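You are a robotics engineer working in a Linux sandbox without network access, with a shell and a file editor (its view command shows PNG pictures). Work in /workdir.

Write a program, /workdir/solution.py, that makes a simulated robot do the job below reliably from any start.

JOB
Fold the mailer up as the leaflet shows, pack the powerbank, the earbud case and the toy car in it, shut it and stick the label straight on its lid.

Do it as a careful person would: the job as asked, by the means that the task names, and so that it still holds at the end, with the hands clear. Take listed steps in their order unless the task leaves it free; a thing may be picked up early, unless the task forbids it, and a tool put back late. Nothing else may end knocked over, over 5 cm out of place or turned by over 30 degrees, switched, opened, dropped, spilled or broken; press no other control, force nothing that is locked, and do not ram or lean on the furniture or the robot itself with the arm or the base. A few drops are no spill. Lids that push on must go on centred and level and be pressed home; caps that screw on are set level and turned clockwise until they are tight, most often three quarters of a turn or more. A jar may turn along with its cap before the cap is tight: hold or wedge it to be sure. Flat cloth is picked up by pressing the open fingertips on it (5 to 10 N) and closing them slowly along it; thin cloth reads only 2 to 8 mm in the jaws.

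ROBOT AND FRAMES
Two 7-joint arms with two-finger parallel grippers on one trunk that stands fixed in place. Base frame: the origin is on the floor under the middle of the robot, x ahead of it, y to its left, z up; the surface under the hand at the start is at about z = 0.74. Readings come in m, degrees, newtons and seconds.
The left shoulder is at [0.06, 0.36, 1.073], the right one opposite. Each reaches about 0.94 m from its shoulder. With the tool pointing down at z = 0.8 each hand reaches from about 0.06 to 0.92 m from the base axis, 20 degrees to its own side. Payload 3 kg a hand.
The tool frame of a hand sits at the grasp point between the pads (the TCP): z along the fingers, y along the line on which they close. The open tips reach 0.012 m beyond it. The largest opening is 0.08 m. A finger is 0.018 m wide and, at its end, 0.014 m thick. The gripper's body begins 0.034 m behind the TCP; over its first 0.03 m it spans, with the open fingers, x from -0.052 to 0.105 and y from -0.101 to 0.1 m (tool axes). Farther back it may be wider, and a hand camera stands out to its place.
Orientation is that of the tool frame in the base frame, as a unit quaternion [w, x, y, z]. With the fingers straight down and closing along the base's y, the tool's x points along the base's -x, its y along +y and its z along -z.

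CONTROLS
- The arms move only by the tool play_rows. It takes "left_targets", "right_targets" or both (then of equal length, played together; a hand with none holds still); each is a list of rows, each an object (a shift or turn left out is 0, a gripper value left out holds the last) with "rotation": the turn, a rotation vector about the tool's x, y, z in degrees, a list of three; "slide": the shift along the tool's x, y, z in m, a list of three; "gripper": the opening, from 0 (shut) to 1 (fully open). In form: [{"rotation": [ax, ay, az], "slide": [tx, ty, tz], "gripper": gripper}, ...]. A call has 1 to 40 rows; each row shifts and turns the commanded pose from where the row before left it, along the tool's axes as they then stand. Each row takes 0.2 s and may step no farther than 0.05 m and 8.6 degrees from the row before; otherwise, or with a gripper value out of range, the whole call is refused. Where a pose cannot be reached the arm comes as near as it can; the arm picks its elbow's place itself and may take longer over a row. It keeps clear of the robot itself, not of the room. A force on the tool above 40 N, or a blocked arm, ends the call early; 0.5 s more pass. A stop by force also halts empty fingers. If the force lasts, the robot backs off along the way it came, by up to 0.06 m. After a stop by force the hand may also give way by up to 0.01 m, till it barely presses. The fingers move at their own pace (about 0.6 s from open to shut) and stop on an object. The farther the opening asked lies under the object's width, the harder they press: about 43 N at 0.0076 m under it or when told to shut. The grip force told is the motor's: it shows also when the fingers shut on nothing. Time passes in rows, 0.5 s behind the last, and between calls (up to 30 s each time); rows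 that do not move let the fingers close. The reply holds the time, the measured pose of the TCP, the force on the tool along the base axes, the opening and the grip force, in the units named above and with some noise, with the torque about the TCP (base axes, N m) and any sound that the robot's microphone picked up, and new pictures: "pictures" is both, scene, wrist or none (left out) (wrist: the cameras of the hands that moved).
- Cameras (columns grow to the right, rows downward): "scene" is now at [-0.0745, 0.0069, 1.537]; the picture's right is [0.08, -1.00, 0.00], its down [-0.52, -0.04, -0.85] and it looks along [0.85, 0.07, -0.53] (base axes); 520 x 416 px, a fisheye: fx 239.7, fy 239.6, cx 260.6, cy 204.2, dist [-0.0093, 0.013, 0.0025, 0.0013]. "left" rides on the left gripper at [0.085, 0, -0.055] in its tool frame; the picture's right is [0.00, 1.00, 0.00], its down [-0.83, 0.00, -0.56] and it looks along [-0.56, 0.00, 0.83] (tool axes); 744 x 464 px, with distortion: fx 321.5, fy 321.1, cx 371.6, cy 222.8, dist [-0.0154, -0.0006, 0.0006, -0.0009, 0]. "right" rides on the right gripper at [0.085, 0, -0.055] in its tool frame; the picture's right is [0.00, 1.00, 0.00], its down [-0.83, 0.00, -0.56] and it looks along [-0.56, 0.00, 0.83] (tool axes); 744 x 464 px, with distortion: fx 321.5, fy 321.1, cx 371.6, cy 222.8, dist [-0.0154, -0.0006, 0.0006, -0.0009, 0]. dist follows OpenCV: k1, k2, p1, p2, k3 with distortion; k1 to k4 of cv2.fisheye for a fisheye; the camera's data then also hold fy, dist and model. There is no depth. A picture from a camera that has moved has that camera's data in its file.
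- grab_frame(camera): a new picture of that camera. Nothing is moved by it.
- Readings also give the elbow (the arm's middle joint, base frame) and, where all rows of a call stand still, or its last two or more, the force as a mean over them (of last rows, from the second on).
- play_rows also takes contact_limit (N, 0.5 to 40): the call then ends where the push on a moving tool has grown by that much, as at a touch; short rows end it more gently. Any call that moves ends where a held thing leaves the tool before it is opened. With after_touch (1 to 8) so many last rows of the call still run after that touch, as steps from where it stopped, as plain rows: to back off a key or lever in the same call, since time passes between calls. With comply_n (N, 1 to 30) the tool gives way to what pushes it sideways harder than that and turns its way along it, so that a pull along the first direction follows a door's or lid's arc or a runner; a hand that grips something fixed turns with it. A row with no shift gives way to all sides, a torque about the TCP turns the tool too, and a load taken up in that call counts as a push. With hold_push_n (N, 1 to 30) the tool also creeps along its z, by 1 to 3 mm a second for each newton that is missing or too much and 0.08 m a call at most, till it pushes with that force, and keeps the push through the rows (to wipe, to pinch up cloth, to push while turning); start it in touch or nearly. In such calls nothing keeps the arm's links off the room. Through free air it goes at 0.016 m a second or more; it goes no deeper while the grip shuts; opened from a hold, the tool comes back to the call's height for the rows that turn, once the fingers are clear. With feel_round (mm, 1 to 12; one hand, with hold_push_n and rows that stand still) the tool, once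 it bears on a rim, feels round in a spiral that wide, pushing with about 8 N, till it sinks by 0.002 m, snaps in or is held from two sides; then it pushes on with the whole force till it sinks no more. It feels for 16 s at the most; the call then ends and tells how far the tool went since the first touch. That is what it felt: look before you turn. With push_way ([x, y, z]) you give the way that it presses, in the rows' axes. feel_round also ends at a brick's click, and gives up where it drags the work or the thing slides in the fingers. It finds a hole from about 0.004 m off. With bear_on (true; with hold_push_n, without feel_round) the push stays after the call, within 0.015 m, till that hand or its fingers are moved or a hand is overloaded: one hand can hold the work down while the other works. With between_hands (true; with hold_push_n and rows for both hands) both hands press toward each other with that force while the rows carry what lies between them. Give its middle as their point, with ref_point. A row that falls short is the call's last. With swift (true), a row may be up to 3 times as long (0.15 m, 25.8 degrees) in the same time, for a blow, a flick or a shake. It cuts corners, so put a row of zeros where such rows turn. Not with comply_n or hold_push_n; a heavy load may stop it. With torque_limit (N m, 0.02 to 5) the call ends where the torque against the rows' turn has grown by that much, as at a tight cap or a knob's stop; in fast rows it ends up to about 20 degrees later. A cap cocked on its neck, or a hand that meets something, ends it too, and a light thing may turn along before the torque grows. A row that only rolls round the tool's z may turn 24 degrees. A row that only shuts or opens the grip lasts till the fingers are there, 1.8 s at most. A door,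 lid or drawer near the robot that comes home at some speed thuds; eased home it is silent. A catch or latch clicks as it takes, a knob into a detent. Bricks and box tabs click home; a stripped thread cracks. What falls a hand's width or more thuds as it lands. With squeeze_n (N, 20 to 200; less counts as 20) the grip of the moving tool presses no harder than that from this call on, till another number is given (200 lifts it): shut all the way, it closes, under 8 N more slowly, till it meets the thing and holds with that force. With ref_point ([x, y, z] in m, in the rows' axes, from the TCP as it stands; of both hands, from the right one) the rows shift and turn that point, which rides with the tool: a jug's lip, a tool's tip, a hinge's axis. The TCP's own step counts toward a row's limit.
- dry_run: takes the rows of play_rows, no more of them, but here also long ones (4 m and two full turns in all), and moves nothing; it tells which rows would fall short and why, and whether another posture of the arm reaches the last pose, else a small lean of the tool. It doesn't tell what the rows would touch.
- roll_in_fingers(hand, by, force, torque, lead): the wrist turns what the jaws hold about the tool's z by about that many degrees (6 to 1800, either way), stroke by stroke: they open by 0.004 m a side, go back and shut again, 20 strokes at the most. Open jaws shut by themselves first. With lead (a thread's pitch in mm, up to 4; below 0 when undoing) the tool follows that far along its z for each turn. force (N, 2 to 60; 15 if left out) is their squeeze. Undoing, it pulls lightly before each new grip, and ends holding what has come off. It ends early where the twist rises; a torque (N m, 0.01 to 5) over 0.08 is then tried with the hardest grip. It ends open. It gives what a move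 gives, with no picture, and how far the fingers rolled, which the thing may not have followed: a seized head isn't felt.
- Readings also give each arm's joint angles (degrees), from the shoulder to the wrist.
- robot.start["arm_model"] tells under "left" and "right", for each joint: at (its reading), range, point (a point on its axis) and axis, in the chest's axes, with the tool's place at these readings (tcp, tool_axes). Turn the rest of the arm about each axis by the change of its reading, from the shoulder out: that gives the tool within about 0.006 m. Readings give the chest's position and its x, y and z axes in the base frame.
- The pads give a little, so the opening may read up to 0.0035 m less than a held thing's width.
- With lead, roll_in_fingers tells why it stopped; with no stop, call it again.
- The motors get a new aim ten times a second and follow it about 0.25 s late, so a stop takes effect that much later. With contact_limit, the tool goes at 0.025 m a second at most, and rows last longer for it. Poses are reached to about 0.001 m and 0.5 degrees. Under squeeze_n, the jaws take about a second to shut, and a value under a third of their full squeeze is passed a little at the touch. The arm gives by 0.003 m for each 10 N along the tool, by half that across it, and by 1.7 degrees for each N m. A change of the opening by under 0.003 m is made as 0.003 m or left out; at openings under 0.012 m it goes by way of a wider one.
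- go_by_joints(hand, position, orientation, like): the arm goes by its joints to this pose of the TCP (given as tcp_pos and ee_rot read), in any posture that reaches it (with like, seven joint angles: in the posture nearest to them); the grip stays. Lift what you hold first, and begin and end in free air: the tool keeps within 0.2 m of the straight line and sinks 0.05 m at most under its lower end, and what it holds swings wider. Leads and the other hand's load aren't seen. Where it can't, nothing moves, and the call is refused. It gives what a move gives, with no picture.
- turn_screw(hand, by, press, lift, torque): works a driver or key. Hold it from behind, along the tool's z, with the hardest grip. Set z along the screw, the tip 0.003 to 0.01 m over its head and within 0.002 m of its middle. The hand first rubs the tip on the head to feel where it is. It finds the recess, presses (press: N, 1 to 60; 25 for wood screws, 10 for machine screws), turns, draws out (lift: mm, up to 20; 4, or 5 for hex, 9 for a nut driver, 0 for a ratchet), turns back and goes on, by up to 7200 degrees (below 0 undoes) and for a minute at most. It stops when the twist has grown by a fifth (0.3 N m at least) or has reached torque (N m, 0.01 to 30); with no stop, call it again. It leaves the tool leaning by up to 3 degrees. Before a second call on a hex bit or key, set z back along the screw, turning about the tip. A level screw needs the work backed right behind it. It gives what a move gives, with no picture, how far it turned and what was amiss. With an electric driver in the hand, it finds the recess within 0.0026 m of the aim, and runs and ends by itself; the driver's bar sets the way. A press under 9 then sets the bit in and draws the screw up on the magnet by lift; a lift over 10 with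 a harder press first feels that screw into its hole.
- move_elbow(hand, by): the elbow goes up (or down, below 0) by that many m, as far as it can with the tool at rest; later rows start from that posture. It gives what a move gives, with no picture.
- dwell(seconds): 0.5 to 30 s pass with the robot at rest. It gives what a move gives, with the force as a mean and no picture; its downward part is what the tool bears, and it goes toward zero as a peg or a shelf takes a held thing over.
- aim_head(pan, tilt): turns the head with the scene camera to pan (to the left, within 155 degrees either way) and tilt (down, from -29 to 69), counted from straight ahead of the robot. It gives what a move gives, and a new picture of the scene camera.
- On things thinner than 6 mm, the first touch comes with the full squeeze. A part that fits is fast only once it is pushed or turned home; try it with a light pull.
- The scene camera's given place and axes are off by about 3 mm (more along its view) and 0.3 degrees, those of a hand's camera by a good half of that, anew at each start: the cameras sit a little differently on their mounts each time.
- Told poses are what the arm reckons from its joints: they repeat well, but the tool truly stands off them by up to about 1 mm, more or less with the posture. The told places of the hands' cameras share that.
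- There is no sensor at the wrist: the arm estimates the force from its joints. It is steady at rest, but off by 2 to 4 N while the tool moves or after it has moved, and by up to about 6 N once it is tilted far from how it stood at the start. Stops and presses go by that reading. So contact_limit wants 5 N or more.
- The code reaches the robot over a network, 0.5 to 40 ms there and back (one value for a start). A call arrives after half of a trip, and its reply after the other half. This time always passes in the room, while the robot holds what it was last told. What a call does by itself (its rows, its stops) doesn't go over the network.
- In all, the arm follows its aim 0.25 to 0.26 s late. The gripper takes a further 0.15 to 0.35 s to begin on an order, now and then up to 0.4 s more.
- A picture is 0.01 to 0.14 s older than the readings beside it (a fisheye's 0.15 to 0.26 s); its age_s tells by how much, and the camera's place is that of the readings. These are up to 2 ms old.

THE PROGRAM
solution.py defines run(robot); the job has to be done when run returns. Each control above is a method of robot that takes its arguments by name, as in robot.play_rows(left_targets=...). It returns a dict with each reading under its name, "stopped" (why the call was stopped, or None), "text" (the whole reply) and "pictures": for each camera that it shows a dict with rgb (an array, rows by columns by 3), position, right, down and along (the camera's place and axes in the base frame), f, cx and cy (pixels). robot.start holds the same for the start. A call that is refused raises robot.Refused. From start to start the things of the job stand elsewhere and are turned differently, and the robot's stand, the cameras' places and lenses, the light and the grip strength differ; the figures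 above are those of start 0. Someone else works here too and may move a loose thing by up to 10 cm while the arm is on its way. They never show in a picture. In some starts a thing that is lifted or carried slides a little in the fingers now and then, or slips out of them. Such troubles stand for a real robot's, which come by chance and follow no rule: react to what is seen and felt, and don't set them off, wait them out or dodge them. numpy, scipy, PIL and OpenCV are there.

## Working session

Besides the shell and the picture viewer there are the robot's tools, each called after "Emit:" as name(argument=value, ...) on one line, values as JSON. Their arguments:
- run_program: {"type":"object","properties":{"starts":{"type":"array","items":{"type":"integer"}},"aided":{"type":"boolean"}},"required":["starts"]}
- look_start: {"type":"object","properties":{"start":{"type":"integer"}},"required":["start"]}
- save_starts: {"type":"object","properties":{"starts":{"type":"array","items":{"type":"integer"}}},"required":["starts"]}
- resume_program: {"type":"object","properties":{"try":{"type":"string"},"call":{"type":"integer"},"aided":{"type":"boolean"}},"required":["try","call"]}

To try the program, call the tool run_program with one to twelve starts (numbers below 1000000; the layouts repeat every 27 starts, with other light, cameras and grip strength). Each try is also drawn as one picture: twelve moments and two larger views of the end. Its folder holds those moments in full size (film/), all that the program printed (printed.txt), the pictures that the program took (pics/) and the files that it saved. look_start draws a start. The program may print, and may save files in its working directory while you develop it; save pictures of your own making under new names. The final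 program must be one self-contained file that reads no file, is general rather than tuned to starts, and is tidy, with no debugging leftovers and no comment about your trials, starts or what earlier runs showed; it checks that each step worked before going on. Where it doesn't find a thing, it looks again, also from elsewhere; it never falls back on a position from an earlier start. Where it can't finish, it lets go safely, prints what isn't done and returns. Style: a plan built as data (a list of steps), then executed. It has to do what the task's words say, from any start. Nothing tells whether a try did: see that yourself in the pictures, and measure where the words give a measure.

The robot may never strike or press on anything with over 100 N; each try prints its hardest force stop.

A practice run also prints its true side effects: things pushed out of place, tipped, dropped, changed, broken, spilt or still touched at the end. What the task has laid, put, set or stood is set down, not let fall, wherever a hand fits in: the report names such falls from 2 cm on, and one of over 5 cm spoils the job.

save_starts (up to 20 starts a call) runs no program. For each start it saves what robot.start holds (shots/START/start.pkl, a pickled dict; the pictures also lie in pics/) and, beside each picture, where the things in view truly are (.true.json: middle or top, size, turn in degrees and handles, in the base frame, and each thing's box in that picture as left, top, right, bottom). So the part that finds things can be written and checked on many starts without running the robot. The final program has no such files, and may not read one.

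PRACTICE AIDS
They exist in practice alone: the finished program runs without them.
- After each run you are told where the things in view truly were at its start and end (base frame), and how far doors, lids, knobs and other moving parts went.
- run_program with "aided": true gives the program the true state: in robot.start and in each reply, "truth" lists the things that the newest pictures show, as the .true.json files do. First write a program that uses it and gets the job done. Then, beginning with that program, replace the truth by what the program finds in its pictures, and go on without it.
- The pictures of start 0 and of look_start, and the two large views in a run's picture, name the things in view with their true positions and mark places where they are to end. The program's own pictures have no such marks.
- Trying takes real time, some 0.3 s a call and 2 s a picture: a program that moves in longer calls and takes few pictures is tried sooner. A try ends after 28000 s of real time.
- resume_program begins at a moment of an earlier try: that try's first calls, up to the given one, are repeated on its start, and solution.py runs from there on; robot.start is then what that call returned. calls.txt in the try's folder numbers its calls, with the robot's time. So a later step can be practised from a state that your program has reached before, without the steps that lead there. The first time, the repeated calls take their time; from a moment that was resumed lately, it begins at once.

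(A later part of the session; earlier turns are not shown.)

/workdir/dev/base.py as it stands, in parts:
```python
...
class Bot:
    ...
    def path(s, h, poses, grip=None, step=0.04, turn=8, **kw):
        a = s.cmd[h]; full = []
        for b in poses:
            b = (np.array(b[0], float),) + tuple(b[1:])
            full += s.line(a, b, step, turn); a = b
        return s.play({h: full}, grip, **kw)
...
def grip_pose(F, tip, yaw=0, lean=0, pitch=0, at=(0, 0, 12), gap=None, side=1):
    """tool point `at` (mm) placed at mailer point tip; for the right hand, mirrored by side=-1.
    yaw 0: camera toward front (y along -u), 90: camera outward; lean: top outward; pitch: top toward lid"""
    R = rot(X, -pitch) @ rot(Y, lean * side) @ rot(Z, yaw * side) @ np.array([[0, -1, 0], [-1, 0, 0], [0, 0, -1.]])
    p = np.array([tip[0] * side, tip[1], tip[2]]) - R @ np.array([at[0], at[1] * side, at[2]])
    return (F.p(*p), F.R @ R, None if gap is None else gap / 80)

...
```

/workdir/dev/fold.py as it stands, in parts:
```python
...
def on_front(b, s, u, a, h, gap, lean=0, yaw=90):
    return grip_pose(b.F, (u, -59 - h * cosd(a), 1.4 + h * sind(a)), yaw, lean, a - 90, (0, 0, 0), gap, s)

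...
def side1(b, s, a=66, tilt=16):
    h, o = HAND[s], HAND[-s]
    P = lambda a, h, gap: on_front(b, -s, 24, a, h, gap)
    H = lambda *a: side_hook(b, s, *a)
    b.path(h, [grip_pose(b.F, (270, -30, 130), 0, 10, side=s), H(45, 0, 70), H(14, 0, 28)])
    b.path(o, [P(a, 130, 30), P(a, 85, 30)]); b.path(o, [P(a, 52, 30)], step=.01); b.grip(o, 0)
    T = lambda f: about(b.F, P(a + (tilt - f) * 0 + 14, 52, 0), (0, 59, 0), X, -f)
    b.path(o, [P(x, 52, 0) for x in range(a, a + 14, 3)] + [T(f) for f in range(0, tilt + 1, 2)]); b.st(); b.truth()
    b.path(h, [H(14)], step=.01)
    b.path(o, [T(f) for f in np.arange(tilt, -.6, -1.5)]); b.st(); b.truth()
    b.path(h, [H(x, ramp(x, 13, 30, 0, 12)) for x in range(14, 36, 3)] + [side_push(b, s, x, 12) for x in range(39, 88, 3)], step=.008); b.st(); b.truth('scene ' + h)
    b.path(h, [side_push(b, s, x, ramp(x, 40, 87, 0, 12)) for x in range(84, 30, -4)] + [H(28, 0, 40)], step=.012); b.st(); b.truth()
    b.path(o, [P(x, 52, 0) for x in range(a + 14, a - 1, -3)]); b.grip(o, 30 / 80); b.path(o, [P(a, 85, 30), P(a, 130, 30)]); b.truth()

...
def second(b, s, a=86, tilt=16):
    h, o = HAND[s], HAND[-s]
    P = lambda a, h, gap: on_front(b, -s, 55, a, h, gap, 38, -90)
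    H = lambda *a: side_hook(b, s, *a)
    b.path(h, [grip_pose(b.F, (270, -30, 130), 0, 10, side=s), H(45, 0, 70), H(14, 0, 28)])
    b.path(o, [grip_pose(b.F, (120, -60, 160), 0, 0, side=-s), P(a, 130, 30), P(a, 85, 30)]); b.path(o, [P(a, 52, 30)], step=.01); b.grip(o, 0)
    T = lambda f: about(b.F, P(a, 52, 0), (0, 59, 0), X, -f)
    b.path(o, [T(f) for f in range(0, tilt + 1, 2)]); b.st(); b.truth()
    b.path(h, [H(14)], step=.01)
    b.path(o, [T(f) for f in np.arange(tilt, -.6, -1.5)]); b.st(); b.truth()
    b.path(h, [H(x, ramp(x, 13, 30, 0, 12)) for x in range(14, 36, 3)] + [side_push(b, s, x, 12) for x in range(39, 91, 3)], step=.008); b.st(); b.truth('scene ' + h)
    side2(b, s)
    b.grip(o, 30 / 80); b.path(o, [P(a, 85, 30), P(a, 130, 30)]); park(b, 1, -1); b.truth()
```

```bash
cd /workdir && cat dev/mock.py dev/mrun.py dev/arm.py dev/vis.py last
```

```text
"""My own rough model of the job, built from measurements; only for designing motions."""
import numpy as np, mujoco, cv2, copy, pickle
from scipy.spatial.transform import Rotation as Rot
from scipy.spatial import ConvexHull
TZ = 0.74
def prism(poly, z0=-1.4, z1=1.4): return [(x, y, z) for x, y in poly for z in (z0, z1)]
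def rect(a, b, c, d): return [(a, c), (b, c), (b, d), (a, d)]
def box(x0, x1, y0, y1, z0, z1): return prism(rect(x0, x1, y0, y1), z0, z1)
def cyl(r, z0, z1, x=0, y=0): return prism([(x + r * np.cos(a), y + r * np.sin(a)) for a in np.arange(12) * np.pi / 6], z0, z1)
WING = [(0, 4), (14, 8), (27, 14), (38, 23), (47, 34), (52, 44), (54, 53), (54, 90), (0, 108)]
def panels():
    P = [('base', None, (0, 0), None, [rect(-94.5, 94.5, -59, 59)] + [r for s in (1, -1) for r in (rect(s * 99.5, s * 103, -59, 59), rect(s * 94.5, s * 99.5, -18, 18), rect(s * 94.5, s * 99.5, 44, 59), rect(s * 94.5, s * 99.5, -44, -59))], 0)]
    for n, t in (('front', -1), ('back', 1)):
        P.append((n + ' wall', 'base', (0, 59 * t), (t, 0, 0), [rect(-100, 100, 0, 63 * t)], 200))
        for m, s in (('right', 1), ('left', -1)):
            P.append((f'{m} {n} ear', n + ' wall', (100 * s, 0), (0, -s, 0), [[(s * a, t * b) for a, b in [(0, 3), (55, 3), (55, 44.5), (30, 57.5), (0, 60)]]], 57))
    P.append(('lid', 'back wall', (0, 63), (1, 0, 0), [rect(-92, 92, 0, 114.5)], 184))
    P.append(('tuck flap', 'lid', (0, 114.5), (1, 0, 0), [[(-87, 0), (87, 0), (87, 37), (81, 51), (67, 57), (-67, 57), (-81, 51), (-87, 37)]], 174))
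    for m, s in (('right', 1), ('left', -1)):
        P.append((m + ' lid wing', 'lid', (92 * s, 0), (0, -s, 0), [[(s * a, b) for a, b in WING]], 104))
        P.append((m + ' outer wall', 'base', (103 * s, 0), (0, -s, 0), [rect(0, 63 * s, -60.5, 60.5)], 121))
        P.append((m + ' wall top', m + ' outer wall', (63 * s, 0), (0, -s, 0), [rect(0, 7 * s, -56, 56)], 118))
        P.append((m + ' inner wall', m + ' wall top', (7 * s, 0), (0, -s, 0), [[(0, -56), (61 * s, -53), (61 * s, 53), (0, 56)]], 112))
    return P
HAND = {'body': [(x * a, y * b, z) for a, b, z in ((20, 100, -34), (31, 101, -75), (31, 95, -100)) for x in (1, -1) for y in (1, -1)],
        'block': box(-52, -28, -16, 16, -80, -45), 'cam': box(70, 110, -22, 22, -90, -48), 'mount': box(25, 80, -20, 20, -105, -80),
        'link7': cyl(45, -260, -100), 'bump': box(-25, 25, -85, 0, -150, -115)}
TIP = [(x * a, y, z) for a, y, z in ((9, 0, -5.5), (9, 0, 10), (7.5, 0, 12), (7, 13, 12), (8.5, 13, 10), (9, 14, -5.5)) for x in (1, -1)]
TIP = box(-9, 9, 0, 14, -5.5, 12)
FING = [(x * a, y, z) for a, y, z in ((9, 2, -5.5), (9, 14, -5.5), (10, 24, -22), (10, 26, -34), (10, 2, -34)) for x in (1, -1)]
f3 = lambda v: ' '.join('%.6g' % x for x in np.ravel(v))
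def wq(R): x, y, z, w = Rot.from_matrix(R).as_quat(); return np.array([w, x, y, z])
def qm(q): return Rot.from_quat([q[1], q[2], q[3], q[0]]).as_matrix()

class Mock:
    class Refused(Exception): pass
    def __init__(s, pose=(0.47, 0.0, -90), my=0.22 / 200, ty=17, keep=0.53, cap=200, mu_tip=0.8, mu_card=0.68, mu_table=0.42, items=(), latch=True, edge=0.09, feeder=None):
        s.my, s.ty, s.keep, s.cap, s.use_latch = my, ty, keep, cap, latch
        meshes = []; s.shapes = {}
        def geom(name, pts, col, **a):
            pts = np.array(pts, float) / 1000; s.shapes[name] = (pts, col)
            meshes.append(f'<mesh name="{name}" vertex="{f3(pts)}"/>')
            lo, hi = pts.min(0), pts.max(0)
            isbox = len(pts) == 8 and all(len(set(pts[:, k])) == 2 for k in range(3))
            shape = f'type="box" pos="{f3((lo + hi) / 2)}" size="{f3((hi - lo) / 2)}"' if isbox else f'type="mesh" mesh="{name}"'
            return f'<geom name="{name}" {shape} ' + ' '.join(f'{k}="{v}"' for k, v in a.items()) + '/>'
        s.P = P = panels()
        def body(n):
            _, par, o, ax, polys, ln = next(p for p in P if p[0] == n)
            x = f'<body name="{n}" pos="{f3([pose[0], pose[1], TZ + .0014])}" euler="0 0 {pose[2]}"><freejoint/>' if par is None else \
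                f'<body name="{n}" pos="{f3([o[0] / 1000, o[1] / 1000, 0])}"><joint name="{n}" axis="{f3(ax)}" damping="0.004" armature="2e-5" range="-100 178" frictionloss="{ln * 1e-4}" solreffriction="0.004 1" solimpfriction="0.99 0.999 0.001"/>'
            col = (150, 170, 40) if 'ear' in n else (170, 130, 60) if 'wing' in n or 'flap' in n else (110, 170, 90) if 'inner' in n else (150, 140, 30)
            for i, p in enumerate(polys): x += geom(f'{n}#{i}', prism(p), col, density=170, friction=mu_card)
            return x + ''.join(body(p[0]) for p in P if p[1] == n) + '</body>'
        world = body('base'); acts = eqs = ''
        for n, c, yaw, size in items:
            a, b, h = np.array(size) / 2
            world += f'<body name="{n}" pos="{f3([c[0], c[1], TZ + h / 1000])}" euler="0 0 {yaw}"><freejoint/>' + geom(n + '#', box(-a, a, -b, b, -h, h), (120, 120, 240), mass=0.06, friction=.5) + '</body>'
        for h, y in (('left', .36), ('right', -.36)):
            at = f'pos="0.5 {y} 1.05" quat="0 0 1 0"'; H = h[0].upper(); col = (235, 235, 235) if h == 'left' else (190, 215, 245)
            world += f'<body name="{h}m" mocap="true" {at}><site name="{h}m"/></body><body name="{h}" {at} gravcomp="1"><joint name="{h}" type="free"/><site name="{h}"/><inertial pos="0 0 0" mass="2" diaginertia=".01 .01 .01"/>'
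            for n, pts in HAND.items(): world += geom(f'{H}.{n}', pts, col, friction=.4, mass=0)
            for k in (0, 1):
                world += f'<body name="{h}f{k}" euler="0 0 {180 * k}" gravcomp="1"><joint name="{h}f{k}" type="slide" axis="0 1 0" range="0 0.04" solreflimit="0.004 1" solimplimit="0.99 0.999 0.001" damping="100" armature="1"/>' + \
                    geom(f'{H}.tip{k}', TIP, (60, 60, 60), friction=mu_tip, mass=.01, condim=4) + geom(f'{H}.fing{k}', FING, col, friction=.5, mass=.01) + '</body>'
            world += '</body>'
            for g, kp in zip(np.eye(6), (4500, 4500, 3100, 34, 34, 34)): acts += f'<position site="{h}" refsite="{h}m" gear="{f3(g)}" kp="{kp}"/>'
            acts += f'<position name="{h}g" joint="{h}f0" kp="22000" forcerange="-86 86"/>'
            eqs += f'<joint joint1="{h}f0" joint2="{h}f1" solref="0.004 1"/>'
        for m, sg in (('right', 1), ('left', -1)):
            eqs += f'<connect name="{m}latch" body1="{m} inner wall" body2="base" anchor="{sg * 0.063} 0 0" active="false" solref="0.01 1"/>'
        table = geom('table', box((pose[0] - edge) * 1000, 1100, -700, 700, 700, 740), (150, 185, 210), friction=mu_table, priority=1)
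        if feeder: table += geom('feeder', np.array(box(-60, 60, -59, 59, 740, 815)) @ Rot.from_euler('z', feeder[2], degrees=True).as_matrix().T + [feeder[0] * 1000, feeder[1] * 1000, 0], (50, 50, 50))
        xml = f'''<mujoco><option timestep="0.002" iterations="30" tolerance="1e-7" integrator="implicitfast" cone="elliptic" impratio="10"/><default><geom solref="0.005 1" solimp="0.97 0.995 0.0005"/></default>
        <asset>{''.join(meshes)}</asset><worldbody>{table}{world}</worldbody><equality>{eqs}</equality><actuator>{acts}</actuator>
        <contact><exclude body1="leftf0" body2="leftf1"/><exclude body1="rightf0" body2="rightf1"/></contact></mujoco>'''
        s.m = m = mujoco.MjModel.from_xml_string(xml); s.d = d = mujoco.MjData(m)
        s.cmd, s.g, s.gnow, s.bear = {}, {}, {}, {}
        for h in ('left', 'right'):
            a = m.joint(h).dofadr[0]; m.dof_damping[a:a + 3] = 150; m.dof_damping[a + 3:a + 6] = 1
            for k in (0, 1): d.joint(f'{h}f{k}').qpos = .04
            s.g[h] = s.gnow[h] = .04; d.actuator(h + 'g').ctrl = .04
            i = m.body(h + 'm').mocapid[0]; s.cmd[h] = (d.mocap_pos[i].copy(), qm(d.mocap_quat[i]))
        s.H = [p[0] for p in P[1:]]; s.len = np.array([p[5] for p in P[1:]], float)
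        s.jid = np.array([m.joint(n).id for n in s.H]); s.qa = m.jnt_qposadr[s.jid]
        s.rest = np.zeros(len(s.H)); s.peak = np.zeros(len(s.H))
        s.gname = [m.geom(i).name for i in range(m.ngeom)]
        s.bid = {h: m.body(h).id for h in ('left', 'right')}
        s.ghand = np.array([{'L.': 1, 'R.': 2}.get(n[:2], 0) for n in s.gname])
        s.film = []; s.notes = {}; s.tag = ''; s.sound = False; s.peakf = {}
        s.tick(); s.start = s.reply(); s.start['truth'] = s.truth()
    def angles(s): return dict(zip(s.H, np.degrees(s.d.qpos[s.qa])))
    def set_fold(s, **kw):
        for n, (ang, rest, peak) in kw.items():
            for i, k in enumerate(s.H):
                if n.replace('_', ' ') in k and (n != 'lid' or k == 'lid'): s.d.qpos[s.qa[i]] = np.radians(ang); s.rest[i] = rest; s.peak[i] = peak
    def tick(s):
        m, d = s.m, s.d
        q = np.degrees(d.qpos[s.qa]); s.peak = np.maximum(s.peak, np.abs(q))
        back = np.minimum(s.ty + (1 - s.keep) * np.maximum(s.peak - s.ty, 0), s.cap)
        s.rest = np.clip(s.rest, q - back, q + back)
        m.qpos_spring[s.qa] = np.radians(s.rest); m.jnt_stiffness[s.jid] = s.my * s.len / np.radians(back)
        for k, h in enumerate(('left', 'right')):
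            s.gnow[h] += np.clip(s.g[h] - s.gnow[h], -.00067, .00067); d.ctrl[7 * k + 6] = s.gnow[h] - (0.004 if s.gnow[h] <= 0 else 0)
        mujoco.mj_step(m, d, 5)
    def forces(s, note=False):
        F = np.zeros((3, 3)); f = np.zeros(6); d = s.d
        g = d.contact.geom; hh = s.ghand[g]
        for i in np.nonzero(hh.any(1))[0]:
            mujoco.mj_contactForce(s.m, d, i, f); w = f[:3] @ d.contact.frame[i].reshape(3, 3)
            F[hh[i, 0]] -= w; F[hh[i, 1]] += w
            if note and f[0] > 0.05:
                k = tuple(sorted(s.gname[j].split('#')[0].rstrip('01') for j in g[i])); o = s.notes.get(k, (0, d.time)); s.notes[k] = (max(o[0], f[0]), o[1], d.time)
        return {'left': F[1], 'right': F[2]}
    def latches(s):
        for n, sg in (('right', 1), ('left', -1)):
            e = s.m.equality(n + 'latch').id
            if s.d.eq_active[e] or not s.use_latch: continue
            b, w = s.d.body('base'), s.d.body(n + ' inner wall')
            p = b.xmat.reshape(3, 3).T @ (w.xpos + w.xmat.reshape(3, 3) @ [sg * .063, 0, 0] - b.xpos)
            if abs(p[0] - sg * .0965) < .002 and p[2] < .0015:
                s.m.eq_data[e, 3:6] = [sg * .096, 0, 0]; s.d.eq_active[e] = 1; s.sound = True
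    def aim(s, h, p, R):
        i = 0 if h == 'left' else 1
        s.d.mocap_pos[i] = p; mujoco.mju_mat2Quat(s.d.mocap_quat[i], np.ascontiguousarray(R).ravel()); s.cmd[h] = (p, R)
    def pose(s, h): return s.d.xpos[s.bid[h]].copy(), s.d.xmat[s.bid[h]].reshape(3, 3).copy()
    def settle(s, t, push={}):
        for i in range(int(t * 100)): s.beat(push)
    def beat(s, push={}):
        s.tick(); n = int(round(s.d.time * 100))
        if n % 2 == 0 or not hasattr(s, 'F'): s.F = s.forces(n % 10 == 0); s.latches()
        if n % 20 == 0: s.film.append((s.d.time, s.tag, s.d.qpos.copy()))
        for h, (nn, way) in {**s.bear, **push}.items():
            p, R = s.cmd[h]; z = R @ way; s.aim(h, p + z * np.clip((nn + s.F[h] @ z) * 0.0015, -.016, .016) * .01, R)
        for h in s.F: s.peakf[h] = max(s.peakf.get(h, 0), np.linalg.norm(s.F[h]))
    def reply(s, stopped=None):
        r = {'stopped': stopped, 'text': (stopped or '') + ('\nsound: a click' if s.sound else ''), 'clock': s.d.time, 'pictures': {}}; F = s.forces(); s.sound = False
        r['text'] = r['text'].strip() or 'clock'
        for h in ('left', 'right'):
            p, R = s.pose(h)
            r.update({h + '_joint angles': '', h + '_ft_torque': '', h + '_tcp_pos': p.tolist(), h + '_ee_rot': wq(R).tolist(), h + '_ft_force': F[h].tolist(), h + '_width': 2 * s.d.joint(h + 'f0').qpos[0], h + '_grip_force': -s.d.actuator(h + 'g').force[0] / 2})
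        return r
    def play_rows(s, left_targets=None, right_targets=None, contact_limit=None, hold_push_n=None, bear_on=False, squeeze_n=None, pictures=None, push_way=None):
        T = {h: t for h, t in (('left', left_targets), ('right', right_targets)) if t}
        n = len(next(iter(T.values()))); assert 1 <= n <= 40 and all(len(t) == n for t in T.values())
        for h, t in T.items():
            s.bear.pop(h, None)
            for r in t: assert np.linalg.norm(r.get('slide', 0)) <= .05 and np.linalg.norm(r.get('rotation', 0)) <= 8.6 and 0 <= r.get('gripper', 0) <= 1, r
            if squeeze_n: s.m.actuator(h + 'g').forcerange[0] = -2 * np.clip(squeeze_n, 20, 43)
        push = {h: (hold_push_n, np.array(push_way or [0, 0, 1.])) for h in T} if hold_push_n else {}
        F0 = s.forces(); stop = None
        for i in range(n):
            D = {h: (s.cmd[h][1] @ np.array(t[i].get('slide', [0, 0, 0]), float), np.radians(t[i].get('rotation', [0, 0, 0]))) for h, t in T.items()}
            k = 20
            if contact_limit: k = max(k, int(max(np.linalg.norm(x[0]) for x in D.values()) / .025 * 100))
            for h, t in T.items():
                if 'gripper' in t[i]:
                    if np.linalg.norm(D[h][0]) < 1e-7 and np.linalg.norm(D[h][1]) < 1e-7: k = max(k, int(abs(t[i]['gripper'] * .04 - s.gnow[h]) / .00067) + 10)
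                    s.g[h] = t[i]['gripper'] * .04
            dR = {h: Rot.from_rotvec(D[h][1] / k).as_matrix() for h in T}
            for j in range(k):
                for h in T: s.aim(h, s.cmd[h][0] + D[h][0] / k, s.cmd[h][1] @ dR[h])
                s.beat(push)
                for h in T:
                    if np.linalg.norm(s.F[h]) > 40: stop = f'stopped in row {i + 1} ({h} hand): force over 40 N'
                    elif contact_limit and np.linalg.norm(D[h][0]) > 1e-7 and -(s.F[h] - F0[h]) @ D[h][0] / np.linalg.norm(D[h][0]) > contact_limit: stop = f'stopped in row {i + 1} ({h} hand): the force on the tool changed by as much as was asked'
                if stop: break
            if stop: break
        if stop and '40 N' in stop:
            s.bear = {}
            for h in T: s.aim(h, *s.pose(h))
        s.settle(1.0 if push else 0.5, {} if stop else push)
        if bear_on and not stop: s.bear.update(push)
        return s.reply(stop)
    def dwell(s, seconds): s.settle(seconds); return s.reply()
    def go_by_joints(s, hand, position, orientation, like=None):
        p, R = s.cmd[hand]; rv = Rot.from_matrix(R.T @ qm(orientation)).as_rotvec(); s.bear.pop(hand, None)
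        for t in np.linspace(0, 1, 200): s.aim(hand, p + (np.array(position) - p) * t, R @ Rot.from_rotvec(rv * t).as_matrix()); s.beat()
        return s.dwell(.5)
    def truth(s):
        b = s.d.body('base'); R = b.xmat.reshape(3, 3)
        return [{'name': 'mailer', 'centre': b.xpos.round(4).tolist(), 'yaw': round(float(np.degrees(np.arctan2(R[1, 0], R[0, 0]))), 1), 'tilt': round(float(np.degrees(np.arccos(min(1, R[2, 2])))))}] + [{'name': 'mailer ' + n, 'now': round(float(a), 1)} for n, a in s.angles().items()]
    def grab_frame(s, camera): return {'truth': s.truth(), 'pictures': {}, 'text': '', 'stopped': None}
    def gap(s):
        """least distance between the two hands over the film since the last report"""
        d = mujoco.MjData(s.m); best = (1, '')
        for t, tag, q in s.film[getattr(s, 'seen', 0)::2]:
            d.qpos[:] = q; mujoco.mj_kinematics(s.m, d)
            for i in np.nonzero(s.ghand == 1)[0]:
                for j in np.nonzero(s.ghand == 2)[0]:
                    if np.linalg.norm(d.geom_xpos[i] - d.geom_xpos[j]) < s.m.geom_rbound[i] + s.m.geom_rbound[j] + .06:
                        best = min(best, (mujoco.mj_geomDistance(s.m, d, i, j, .1, None), f'{s.gname[i]}-{s.gname[j]}@{t:.1f}'))
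        s.seen = len(s.film); return '%.0f %s' % (best[0] * 1000, best[1])
    def arms(s):
        import arm
        d = mujoco.MjData(s.m); out = {'lim': (999, ''), 'arm': (9, ''), 'err': (0, '')}
        if not hasattr(s, 'Q'): s.Q = {h: arm.HOME[h].copy() for h in s.bid}
        for t, tag, q in s.film[getattr(s, 'seen', 0)::2]:
            d.qpos[:] = q; mujoco.mj_kinematics(s.m, d); C = {}
            for h, b in s.bid.items():
                s.Q[h], e = arm.ik(h, d.xpos[b], d.xmat[b].reshape(3, 3), s.Q[h]); mg = arm.margin(s.Q[h])
                out['lim'] = min(out['lim'], (round(mg.min()), f'{h[0]}J{mg.argmin() + 1}={s.Q[h][mg.argmin()]:.0f}@{t:.1f}')); out['err'] = max(out['err'], (round(e * 1000), f'{h[0]}@{t:.1f}'))
                C[h] = arm.spheres(h, s.Q[h])
            g, nm = arm.gap(C['left'], C['right']); out['arm'] = min(out['arm'], (round(float(g), 3), f'{nm}@{t:.1f}'))
        return str(out)
    def report(s):
        x = ' '.join(f'{a}|{b}:{f[0]:.1f}@{f[1]:.1f}-{f[2]:.1f}' for (a, b), f in s.notes.items()) + ' peak ' + str({h[0]: round(float(f)) for h, f in s.peakf.items()}) + '\n    ' + s.arms() + ' gap ' + s.gap(); s.notes = {}; s.peakf = {}; return x
    def draw(s, q=None, az=-20, el=35, size=(400, 320), scale=900, at=None, hide=()):
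        d = mujoco.MjData(s.m); d.qpos[:] = s.d.qpos if q is None else q; mujoco.mj_kinematics(s.m, d)
        a, e = np.radians([az, el]); fw = np.array([np.cos(a) * np.cos(e), np.sin(a) * np.cos(e), -np.sin(e)]); rt = np.array([np.sin(a), -np.cos(a), 0]); C = np.stack([rt, np.cross(fw, rt), fw])
        c = d.body('base').xpos + d.body('base').xmat.reshape(3, 3) @ (np.array(at if at is not None else [0, 30, 70]) / 1000)
        W, H = size; im = np.full((H, W, 3), 250, np.uint8); zb = np.full((H, W), 1e9, np.float32)
        if not hasattr(s, 'faces'):
            s.faces = {}
            for n, (pts, col) in s.shapes.items():
                eq = np.unique(ConvexHull(pts).equations.round(6), axis=0); s.faces[n] = [(e[:3], pts[np.abs(pts @ e[:3] + e[3]) < 2e-5]) for e in eq]
        for n, (pts, col) in s.shapes.items():
            if any(k in n for k in hide): continue
            b = s.m.geom(n).bodyid[0]; R = C @ d.xmat[b].reshape(3, 3); o = C @ (d.xpos[b] - c)
            for nr, v in s.faces[n]:
                nr = R @ nr
                if nr[2] > -0.02: continue
                v = (v @ R.T + o) * scale + [W / 2, H / 2, 0]
                x0, y0 = np.maximum(v[:, :2].min(0).astype(int) - 1, 0); x1, y1 = np.minimum(v[:, :2].max(0).astype(int) + 2, (W, H))
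                if x1 <= x0 or y1 <= y0: continue
                poly = cv2.convexHull(((v[:, :2] - [x0, y0]) * 16).astype(np.int32)); mk = np.zeros((y1 - y0, x1 - x0), np.uint8)
                cv2.fillConvexPoly(mk, poly, 1, 8, 4); cv2.polylines(mk, [poly], True, 2, 1, 8, 4)
                z = v[0, 2] - (nr[0] * (np.arange(x0, x1)[None] - v[0, 0]) + nr[1] * (np.arange(y0, y1)[:, None] - v[0, 1])) / nr[2]; z = np.clip(z, v[:, 2].min(), v[:, 2].max())
                ok = (mk > 0) & (z < zb[y0:y1, x0:x1]); zb[y0:y1, x0:x1][ok] = z[ok]
                sh = np.array(col) * (0.6 + 0.4 * abs(nr @ [.35, .6, .72])); sub = im[y0:y1, x0:x1]; sub[ok] = sh; sub[ok & (mk == 2)] = sh * .5
        return im
    def strip(s, path, t0=0, t1=1e9, n=12, cols=4, views=({},), tag=None, **kw):
        F = [f for f in s.film if t0 <= f[0] <= t1 and (tag is None or tag in f[1])]; ims = []
        for i in np.linspace(0, len(F) - 1, n).astype(int):
            col = [s.draw(F[i][2], **{**kw, **v}) for v in views]; cv2.putText(col[0], '%.1f %s' % F[i][:2], (4, 14), 0, .45, (0, 0, 200), 1); ims.append(np.vstack(col))
        ims += [ims[0] * 0] * (-len(ims) % cols)
        cv2.imwrite(path, np.vstack([np.hstack(ims[i:i + cols]) for i in range(0, len(ims), cols)]))
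    def save(s, path): pickle.dump(s, open(path, 'wb'))
def load(path): return pickle.load(open(path, 'rb'))
"""python3 dev/mrun.py from|- step[,step] [k=v ...]"""
import sys,time,os; sys.path.insert(0,'dev')
import base, mock, pickle
base.log=print
from base import *
exec(open('dev/fold.py').read())
kw={a.split('=')[0]:eval(a.split('=',1)[1]) for a in sys.argv[3:]}
view=kw.pop('view',{})
os.makedirs('/tmp/ck',exist_ok=True)
if sys.argv[1]=='-':
    r=mock.Mock(**kw); b=Bot(r); b.F=Fr(kw.get('pose',[0.47,0]),-90)
else:
    b=pickle.load(open(f'/tmp/ck/{sys.argv[1]}.pkl','rb')); r=b.r
t0=r.d.time
for n in sys.argv[2].split(';'):
    print('==',n); r.tag=n.split('(')[0]; t=time.time()
    T=r.truth()[0]; b.F=frame(T)
    eval(n if '(' in n else n+'(b)'); print('   ',r.report(),'%.0fs'%(time.time()-t))
    pickle.dump(b,open(f'/tmp/ck/{r.tag}.pkl','wb'))
r.strip('v/a.png',**{'t0':t0+3,'n':16,'scale':750,'size':(400,300),**view})
import numpy as np, pickle
from scipy.spatial.transform import Rotation as Rot
AM = pickle.load(open('/workdir/shots/0/start.pkl', 'rb'))['arm_model']
CH = np.array([0, 0, 1.0728]); RANGE = np.array(AM['left']['range'])
M = {h: {k: np.array(v, float) for k, v in a.items()} for h, a in AM.items()}
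HOME = {h: np.array([0, -15, 0, 130, 0, 65, 0.]) for h in M}
def rod(a, t):
    K = np.array([[0, -a[2], a[1]], [a[2], 0, -a[0]], [-a[1], a[0], 0]]); return np.eye(3) + np.sin(t) * K + (1 - np.cos(t)) * K @ K
def fk(h, q):
    m = M[h]; R = np.eye(3); t = CH.copy(); P = []; A = []
    for p, a, d in zip(m['point'], m['axis'], np.radians(q - m['at'])):
        P.append(R @ p + t); A.append(R @ a); S = rod(a / np.linalg.norm(a), d); t = t + R @ (p - S @ p); R = R @ S
    return R @ m['tcp'] + t, R @ m['tool_axes'].T, np.array(P), np.array(A)
def margin(q): return np.minimum(q - RANGE[:, 0], RANGE[:, 1] - q)
def ik(h, p, R, q, n=30):
    q = q.copy()
    for i in range(n):
        a, S, P, A = fk(h, q); e = np.r_[p - a, Rot.from_matrix(R @ S.T).as_rotvec() * .2]
        if i > 1 and np.linalg.norm(e) < 3e-4: break
        J = np.vstack([np.cross(A, a - P).T, A.T * .2]); Ji = J.T @ np.linalg.inv(J @ J.T + 1e-4 * np.eye(6))
        mg = margin(q); z = np.sign(RANGE.mean(1) - q) * np.maximum(0, 25 - mg) * .004; z[2] -= np.radians(q[2]) * .03
        dq = Ji @ e + (z - Ji @ (J @ z)) * (i < 3); q = np.clip(q + np.degrees(dq) / max(1, np.abs(dq).max() / .3), RANGE[:, 0], RANGE[:, 1])
    return q, np.linalg.norm(e)
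def spheres(h, q):
    p, R, P, A = fk(h, q); S = []
    def seg(n, a, b, r, k): S.extend((n, a + (b - a) * t, r) for t in np.linspace(0, 1, k))
    T = lambda *x: p + R @ np.array(x) / 1000
    seg('upper', P[1], P[3], .065, 5); seg('fore', P[3], P[4], .06, 8); seg('wrist', P[4] - A[5] * .06, P[4] + A[5] * .06, .055, 3)
    seg('l6', P[4], T(0, 0, -207), .05, 3); seg('l7', T(0, 0, -130), T(0, 0, -240), .047, 4)
    seg('body', T(0, -70, -66), T(0, 70, -66), .036, 7); seg('cam', T(88, 0, -69), T(60, 0, -90), .028, 2); seg('block', T(-34, 0, -62), T(-34, 0, -62), .022, 1); seg('bump', T(0, -58, -132), T(0, -58, -132), .03, 1)
    return S
def gap(a, b):
    D = np.linalg.norm(np.array([x[1] for x in a])[:, None] - np.array([x[1] for x in b]), axis=2) - np.array([x[2] for x in a])[:, None] - np.array([x[2] for x in b])
    i, j = np.unravel_index(D.argmin(), D.shape); return D[i, j], a[i][0] + '-' + b[j][0]
import numpy as np, cv2, pickle, json
def project(pic, P):
    P = np.asarray(P, float)
    d = P - pic['position']
    x, y, z = d @ np.asarray(pic['right']), d @ np.asarray(pic['down']), d @ np.asarray(pic['along'])
    k = pic['dist']
    if pic['model'] == 'fisheye':
        r = np.hypot(x, y) + 1e-12
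        t = np.arctan2(r, z); t2 = t * t
        s = t * (1 + t2 * (k[0] + t2 * (k[1] + t2 * (k[2] + t2 * k[3])))) / r
        a, b = x * s, y * s
    else:
        z = np.maximum(z, 1e-4)
        x, y = x / z, y / z
        r2 = np.minimum(x * x + y * y, 4)
        s = 1 + r2 * (k[0] + r2 * (k[1] + r2 * k[4]))
        a = x * s + 2 * k[2] * x * y + k[3] * (r2 + 2 * x * x)
        b = y * s + k[2] * (r2 + 2 * y * y) + 2 * k[3] * x * y
    return np.stack([pic['f'] * a + pic['cx'], pic['fy'] * b + pic['cy']], -1)
def ortho(pic, c, yaw, z, ur, vr, res):
    u = np.array([np.cos(np.radians(yaw)), np.sin(np.radians(yaw)), 0]); v = np.array([-u[1], u[0], 0])
    U, V = np.meshgrid(np.arange(ur[0], ur[1], res), np.arange(vr[1], vr[0], -res))
    P = np.array([c[0], c[1], z]) + U[..., None] * u + V[..., None] * v
    m = project(pic, P).astype(np.float32)
    return cv2.remap(np.ascontiguousarray(pic['rgb']), m[..., 0], m[..., 1], cv2.INTER_CUBIC)
def loadpic(path):
    p = json.load(open(path.replace('.png', '.json')))
    p['rgb'] = cv2.imread(path)[..., ::-1].copy()
    for k in ('position', 'right', 'down', 'along', 'dist'): p[k] = np.array(p[k])
    return p
#!/bin/bash
d=$(ls -d /workdir/runs/* | tail -1); echo $d; date; cat $d/log.txt $d/printed.txt 2>/dev/null| cut -c1-${1:-300}
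```

View /workdir/start0/pics/000_scene.png

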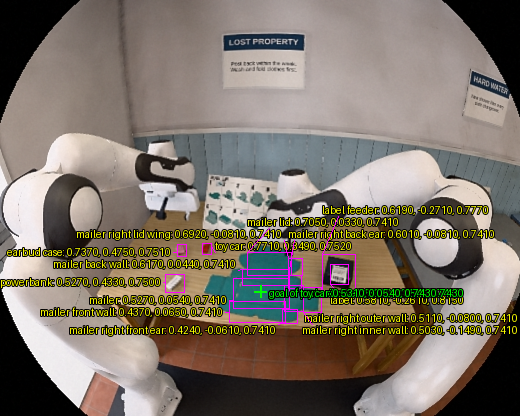

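```bash
cd /workdir && python3 - <<'E'
import re
s=open('dev/fold.py').read()
s=s.replace("P = lambda a, h, gap: on_front(b, -s, 55, a, h, gap, 38, -90)","P = lambda a, h, gap: on_front(b, -s, 76, a, h, gap, 22, 90)")
s=s.replace("b.path(o, [grip_pose(b.F, (120, -60, 160), 0, 0, side=-s), P(a, 130, 30), P(a, 85, 30)])","b.path(o, [P(a, 130, 30), P(a, 85, 30)])")
open('dev/fold.py','w').write(s)
E
ls /tmp/ck; time python3 dev/mrun.py unwedge "second(b,-1)" "view=dict(el=25,az=0,scale=700)" 2>&1 | tail -12 | cut -c1-900
```

```text
back.pkl
back0.pkl
back1.pkl
back2.pkl
back3.pkl
draw.pkl
draw2.pkl
ears.pkl
flap.pkl
front1.pkl
front2.pkl
second.pkl
shift.pkl
side1.pkl
side2.pkl
side3.pkl
tilt_test.pkl
unwedge.pkl
     >  BW=80 FW=85 LBE=90 LFE=90 LIW=92 LOW=89 LWT=89 RBE=90 RFE=90 RIW=87 ROW=89 RWT=92 [[0.4243, 0.1087, 0.7414], -90.7, 0]
 t363 L[-100.5 0.1 42.2] f[-1 0 7] w9 R[76.0 -63.2 52.3] f[-0 -0 0] w2
 t365 L[-100.5 0.0 41.7] f[-1 0 12] w9 R[76.0 -63.2 52.3] f[-0 -0 0] w2
 t366 L[-100.5 0.0 40.9] f[-3 0 16] w9 R[76.0 -63.2 52.3] f[-0 -0 0] w2
 t367 L[-100.5 0.0 40.1] f[-3 0 19] w9 R[76.0 -63.2 52.3] f[0 -0 0] w2
 t368 L[-100.5 0.0 39.1] f[-1 0 22] w9 R[76.0 -63.2 52.3] f[0 -0 0] w2
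 t369 L[-100.4 0.0 37.9] f[-3 0 25] w8 R[76.0 -63.2 52.3] f[0 -0 0] w2
     >  BW=81 FW=85 LBE=90 LFE=90 LIW=86 LOW=89 LWT=95 RBE=90 RFE=90 RIW=87 ROW=89 RWT=92 [[0.4243, 0.1088, 0.7414], -90.7, 0]
     >  BW=81 FW=85 LBE=90 LFE=90 LIW=87 LOW=89 LWT=92 RBE=90 RFE=90 RIW=86 ROW=89 RWT=93 [[0.4244, 0.1089, 0.7414], -90.7, 0]
     >  BW=81 FW=84 LBE=90 LFE=90 LIW=88 LOW=89 LWT=91 RBE=90 RFE=90 RIW=87 ROW=89 RWT=92 [[0.4244, 0.1088, 0.7414], -90.7, 0]
    R.tip|front wall:17.0@335.2-371.5 L.fing|left inner wall:2.9@338.7-344.4 L.tip|left inner wall:21.4@341.5-369.0 L.tip|left outer wall:24.1@356.5-369.0 L.fing|left outer wall:7.1@358.9-360.5 L.body|left wall top:2.7@369.2-369.8 peak {'l': 27, 'r': 6}
    {'lim': (8, 'lJ4=166@328.0'), 'arm': (0.024, 'wrist-wrist@358.0'), 'err': (0, 'r@377.2')} gap 0 L.body-R.body@352.0 5s
real	0m5.718s
user	0m5.871s
sys	0m0.044s
```

```bash
cd /workdir && sed -i 's/on_front(b, -s, 76, a, h, gap, 22, 90)/on_front(b, -s, 72, a, h + 1, gap, 30, 90)/' dev/fold.py && python3 dev/mrun.py unwedge "second(b,-1)" "view=dict(el=25,az=0,scale=700)" 2>&1 | tail -3 | cut -c1-900; dev/mk "unwedge(b,-1);shift(b,.46,.02,86);second(b,-1)"
```

```text
     >  BW=81 FW=84 LBE=90 LFE=90 LIW=88 LOW=89 LWT=91 RBE=90 RFE=90 RIW=86 ROW=89 RWT=92 [[0.4244, 0.1089, 0.7414], -90.7, 0]
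    R.tip|front wall:16.6@335.2-371.5 L.fing|left inner wall:3.2@338.7-341.4 L.tip|left inner wall:21.4@341.5-369.0 L.tip|left outer wall:23.8@356.5-369.0 L.fing|left outer wall:7.1@358.9-360.5 L.body|left wall top:2.7@369.2-369.8 peak {'l': 26, 'r': 5}
    {'lim': (8, 'lJ4=166@328.0'), 'arm': (0.036, 'l7-wrist@358.4'), 'err': (0, 'r@377.2')} gap 0 L.bump-R.body@358.0 5s
```

Emit:
resume_program(try="035_start25", call=232, aided=true)

```text
start 25: the program ran to its end; ended at 427 s after 57 calls; force stops 0; side effects: none; picture: runs/036_start25/film.png
truly, at the start (base frame, m): mailer middle [0.426, 0.036, 0.741], turned -91.0 degrees; powerbank middle [0.518, 0.45, 0.75], turned 143.0 degrees; mailer inside top [0.43, 0.036, 0.743], turned -91.0 degrees; earbud case middle [0.543, 0.284, 0.751], turned 46.0 degrees; toy car middle [0.377, 0.463, 0.752], turned 3.0 degrees; label middle [0.57, -0.261, 0.815], turned -58.0 degrees; mailer lid middle [0.605, 0.033, 0.741], turned to -0.0 degrees (shut 90.0, open 0.0); mailer back wall middle [0.516, 0.035, 0.741], turned to -0.0 degrees (shut 90.0, open 0.0); mailer right lid wing middle [0.604, -0.082, 0.741], turned to 0.0 degrees (shut 90.0, open 0.0); mailer right back ear middle [0.513, -0.092, 0.741], turned to 0.0 degrees (shut 90.0, open 0.0); mailer tuck flap middle [0.691, 0.032, 0.741], turned to -0.0 degrees (shut 90.0, open 0.0); mailer left lid wing middle [0.608, 0.148, 0.741], turned to 0.0 degrees (shut 90.0, open 0.0); mailer left back ear middle [0.517, 0.161, 0.741], turned to 0.0 degrees (shut 90.0, open 0.0); mailer right outer wall middle [0.424, -0.099, 0.741], turned to -0.0 degrees (shut 90.0, open 0.0); mailer right wall top middle [0.423, -0.134, 0.741],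 turned to 0.0 degrees (shut 90.0, open 0.0); label feeder middle [0.604, -0.24, 0.777], turned -58.0 degrees
truly, at the end (base frame, m): mailer middle [0.458, 0.019, 0.741], turned -90.0 degrees; powerbank middle [0.518, 0.45, 0.75], turned 143.0 degrees; mailer inside top [0.462, 0.019, 0.743], turned -90.0 degrees; earbud case middle [0.543, 0.284, 0.751], turned 46.0 degrees; toy car middle [0.377, 0.463, 0.752], turned 3.0 degrees; label middle [0.57, -0.261, 0.815], turned -58.0 degrees; mailer right lid wing middle [0.519, -0.097, 0.863], turned to -0.2 degrees (shut 90.0, open 0.0); mailer left lid wing middle [0.52, 0.134, 0.863], turned to 0.3 degrees (shut 90.0, open 0.0); mailer left wall top middle [0.458, 0.119, 0.805], turned to 80.3 degrees (shut 90.0, open 0.0); mailer right wall top middle [0.457, -0.082, 0.805], turned to 80.1 degrees (shut 90.0, open 0.0); label feeder middle [0.604, -0.24, 0.777], turned -58.0 degrees; mailer left outer wall middle [0.458, 0.122, 0.773], turned to 89.6 degrees (shut 90.0, open 0.0); mailer right outer wall middle [0.457, -0.085, 0.773], turned to 89.6 degrees (shut 90.0, open 0.0); mailer left front ear middle [0.425, 0.119, 0.772], turned to 89.5 degrees (shut 90.0, open 0.0); mailer left inner wall middle [0.458, 0.115, 0.775], turned to 98.9 degrees (shut 90.0, open 0.0); mailer right inner wall middle [0.457, -0.078, 0.775], turned to 99.1 degrees (shut 90.0, open 0.0)
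truly, parts that move: mailer lid turns from 90 (shut) to 0 (open) degrees: -0 at the start, -0.7 to -0 on the way, -0.7 at the end; mailer back wall turns from 90 (shut) to 0 (open) degrees: -0 at the start, -0 to 89.1 on the way, 89.1 at the end; mailer right lid wing turns from 90 (shut) to 0 (open) degrees: 0 at the start, -0.2 to 0 on the way, -0.2 at the end; mailer right back ear turns from 90 (shut) to 0 (open) degrees: 0 at the start, 0 to 90 on the way, 89.5 at the end; mailer tuck flap turns from 90 (shut) to 0 (open) degrees: -0 at the start, -0 to 0.7 on the way, 0.7 at the end; mailer left lid wing turns from 90 (shut) to 0 (open) degrees: 0 at the start, 0 to 0.3 on the way, 0.3 at the end; mailer left back ear turns from 90 (shut) to 0 (open) degrees: 0 at the start, 0 to 90 on the way, 89.5 at the end; mailer right outer wall turns from 90 (shut) to 0 (open) degrees: -0 at the start, -0 to 90.4 on the way, 89.6 at the end
```

```bash
cd /workdir && ./last 170
```

```text
/workdir/runs/036_start25
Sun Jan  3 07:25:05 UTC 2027
== unwedge(b,-1) 359.4
     >  LBE=86 LFE=89 RBE=90 RFE=90 RIW=99 ROW=90 RWT=80 [[0.44, 0.111, 0.741], -90.0, 0]
     >  BW=87 FW=87 RBE=90 RFE=90 RIW=99 ROW=90 RWT=80 [[0.44, 0.111, 0.741], -90.0, 0]
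== shift(b,.46,.02,86) 363.6
     >  BW=87 FW=87 RBE=90 RFE=90 RIW=99 ROW=90 RWT=80 [[0.44, 0.111, 0.741], -90.0, 0]
     >  LFE=86 RBE=90 RFE=90 RIW=99 ROW=90 RWT=80 [[0.46, 0.019, 0.741], -90.0, 0]
== second(b,-1) 376.2
     >  RBE=90 RFE=90 RIW=99 ROW=90 RWT=80 [[0.46, 0.019, 0.741], -90.0, 0]
 t387 L[-262.4 -84.8 18.6] f[2 -1 0] w80 R[72.0 -43.1 84.9] f[-1 0 -0] w3 Jl[107 -44 -122 161 33 10 39] Jr[49 17 -13 140 72 36 -114]
     >  BW=87 FW=87 RBE=90 RFE=90 RIW=99 ROW=90 RWT=80 [[0.463, 0.019, 0.759], -90.0, 15]
 t392 L[-234.2 -85.1 18.9] f[1 -2 1] w80 R[72.0 -63.5 53.3] f[1 -1 5] w3 Jl[110 -48 -120 161 35 5 40] Jr[52 20 -8 142 108 21 -150]
     >  BW=87 FW=88 LFE=86 LIW=5 LOW=8 RBE=90 RFE=90 RIW=99 ROW=90 RWT=80 [[0.461, 0.019, 0.744], -91.0, 3]
 t400 L[-150.6 1.1 109.8] f[-0 0 -0] w79 R[72.6 -63.8 53.4] f[1 -2 5] w3 Jl[140 -16 -121 151 -1 16 19] Jr[52 20 -8 142 107 21 -149]
     >  FW=88 LBE=90 LFE=90 LIW=5 LOW=90 LWT=6 RBE=90 RFE=90 RIW=99 ROW=90 RWT=80 [[0.459, 0.019, 0.744], -90.0, 2]
 t403 L[-93.2 1.3 77.7] f[0 -0 2] w80 R[73.1 -63.5 53.4] f[2 -1 5] w3 Jl[157 -27 -131 139 -44 30 63] Jr[52 20 -8 142 107 21 -149]
     >  FW=88 LBE=90 LFE=90 LIW=10 LOW=90 LWT=84 RFE=90 RIW=99 ROW=90 RWT=80 [[0.46, 0.018, 0.743], -91.0, 2]
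105 t407 L[-86.6 1.2 47.5] f[3 0 2] w44 R[71.7 -63.3 53.4] f[0 -1 6] w3 Jl[153 -44 -122 131 -66 52 80] Jr[52 20 -8 142 106 21 -149]
     >  FW=87 LBE=89 LFE=89 LIW=42 LOW=89 LWT=98 RFE=90 RIW=99 ROW=90 RWT=80 [[0.459, 0.02, 0.742], -90.0, 1]
150 t409 L[-91.7 0.5 42.8] f[2 -1 1] w37 R[71.4 -63.5 53.4] f[-1 -1 2] w3 Jl[153 -47 -121 130 -68 59 82] Jr[52 20 -8 142 106 21 -149]
     >  FW=87 LBE=89 LFE=89 LIW=55 LOW=89 LWT=98 RFE=90 RIW=99 ROW=90 RWT=80 [[0.459, 0.02, 0.742], -90.0, 1]
165 t411 L[-94.7 1.0 39.6] f[3 -0 4] w27 R[71.2 -63.4 53.4] f[-1 0 4] w3 Jl[150 -47 -120 131 -70 54 82] Jr[52 20 -8 142 106 21 -149]
     >  FW=87 LBE=89 LFE=89 LIW=63 LOW=89 LWT=98 RFE=90 RIW=99 ROW=90 RWT=80 [[0.458, 0.02, 0.742], -90.0, 1]
180 t413 L[-100.7 1.1 39.9] f[0 -2 8] w12 R[71.3 -63.5 53.4] f[-1 -1 4] w3 Jl[142 -49 -119 135 -73 43 79] Jr[52 20 -8 142 106 21 -149]
     >  FW=86 LBE=90 LFE=90 LIW=107 LOW=90 LWT=69 RFE=90 RIW=99 ROW=90 RWT=80 [[0.458, 0.02, 0.741], -90.0, 0]
 t413 L[-101.3 1.3 39.6] f[2 1 6] w9 R[71.5 -63.6 53.4] f[-0 -1 4] w3 Jl[142 -49 -119 135 -73 44 79] Jr[52 20 -8 142 106 21 -149]
     >  FW=86 LBE=90 LFE=90 LIW=109 LOW=90 LWT=71 RFE=90 RIW=99 ROW=90 RWT=80 [[0.458, 0.02, 0.741], -90.0, 0]
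 t414 L[-101.2 1.4 39.5] f[-0 -2 11] w9 R[71.5 -63.6 53.4] f[-1 -1 3] w3 Jl[142 -49 -119 135 -73 44 79] Jr[52 20 -8 142 106 21 -149]
 t416 L[-101.2 1.4 39.5] f[-1 0 17] w9 R[71.6 -63.6 53.4] f[-1 -2 4] w3 Jl[142 -49 -119 135 -73 44 79] Jr[52 20 -8 142 106 21 -149]
  ! ['heard: click, click']
 t417 L[-100.9 1.5 38.4] f[-1 0 20] w9 R[71.6 -63.6 53.4] f[-1 -1 4] w3 Jl[142 -49 -120 135 -74 44 79] Jr[52 20 -8 142 106 21 -149]
     >  FW=86 LBE=90 LFE=90 LIW=100 LOW=90 LWT=80 RFE=90 RIW=99 ROW=90 RWT=80 [[0.458, 0.02, 0.741], -90.0, 0]
     >  FW=88 LBE=90 LIW=99 LOW=90 LWT=80 RBE=90 RFE=90 RIW=99 ROW=90 RWT=80 [[0.459, 0.019, 0.744], -90.0, 2]
     >  LFE=90 LIW=99 LOW=90 LWT=80 RFE=90 ROW=90 RWT=80 [[0.458, 0.019, 0.741], -90.0, 0]
```

View /workdir/runs/036_start25/film.png

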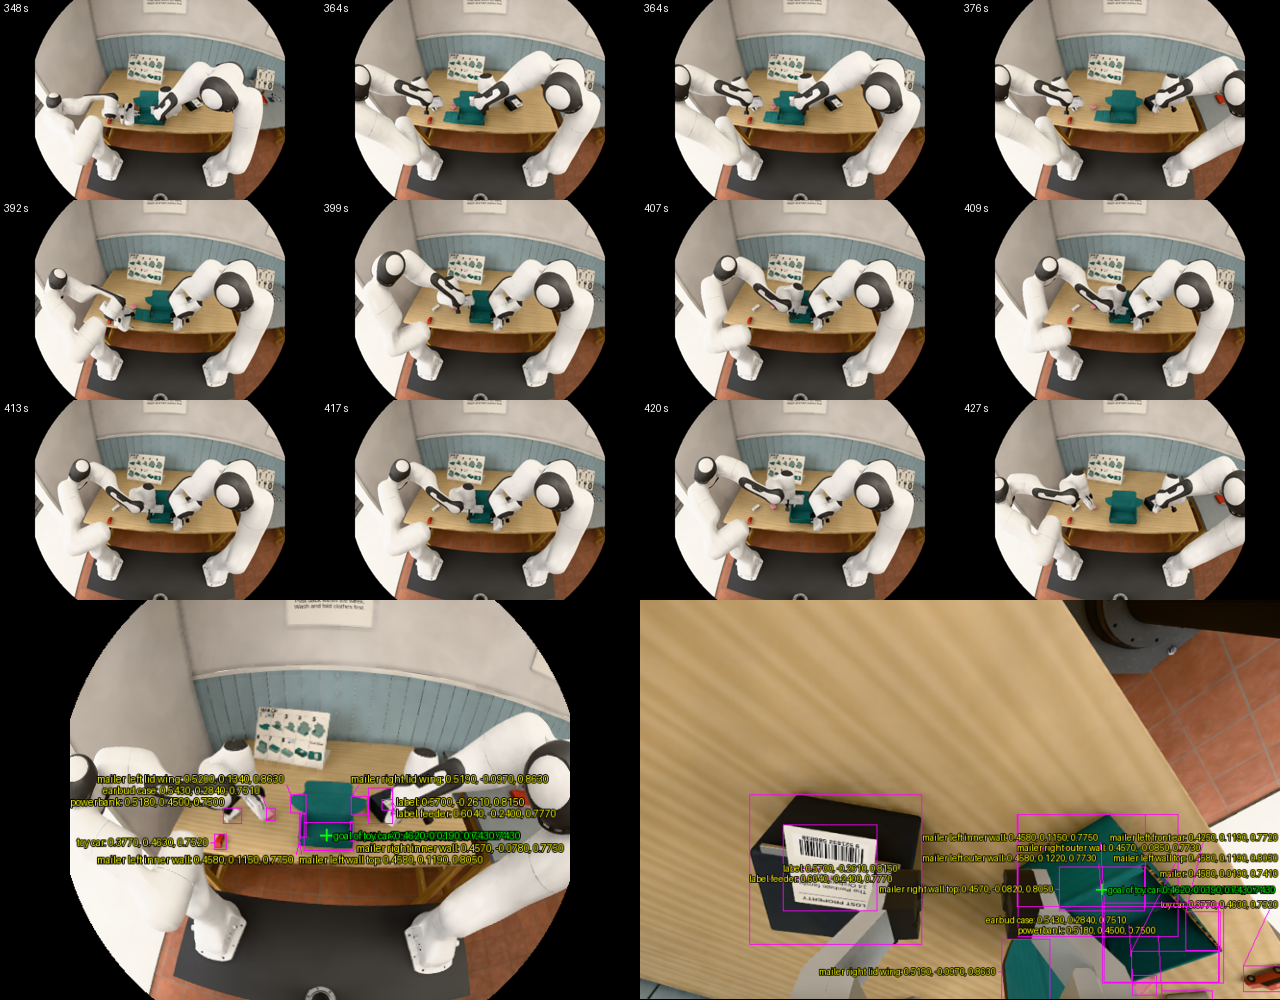

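```bash
cd /workdir && tail -5 runs/036_start25/calls.txt; ls v runs/036_start25 runs/036_start25/film | head -80
```

```text
285 422.2 s play_rows
286 423.3 s play_rows
287 425.4 s play_rows
288 427.4 s play_rows
289 427.4 s grab_frame
runs/036_start25:
calls.txt
film
film.png
log.txt
pics
printed.txt
solution.py

runs/036_start25/film:
00_348s.png
01_364s.png
02_364s.png
03_376s.png
04_392s.png
05_399s.png
06_407s.png
07_409s.png
08_413s.png
09_417s.png
10_420s.png
11_427s.png

v:
a.png
all0.png
b.png
```

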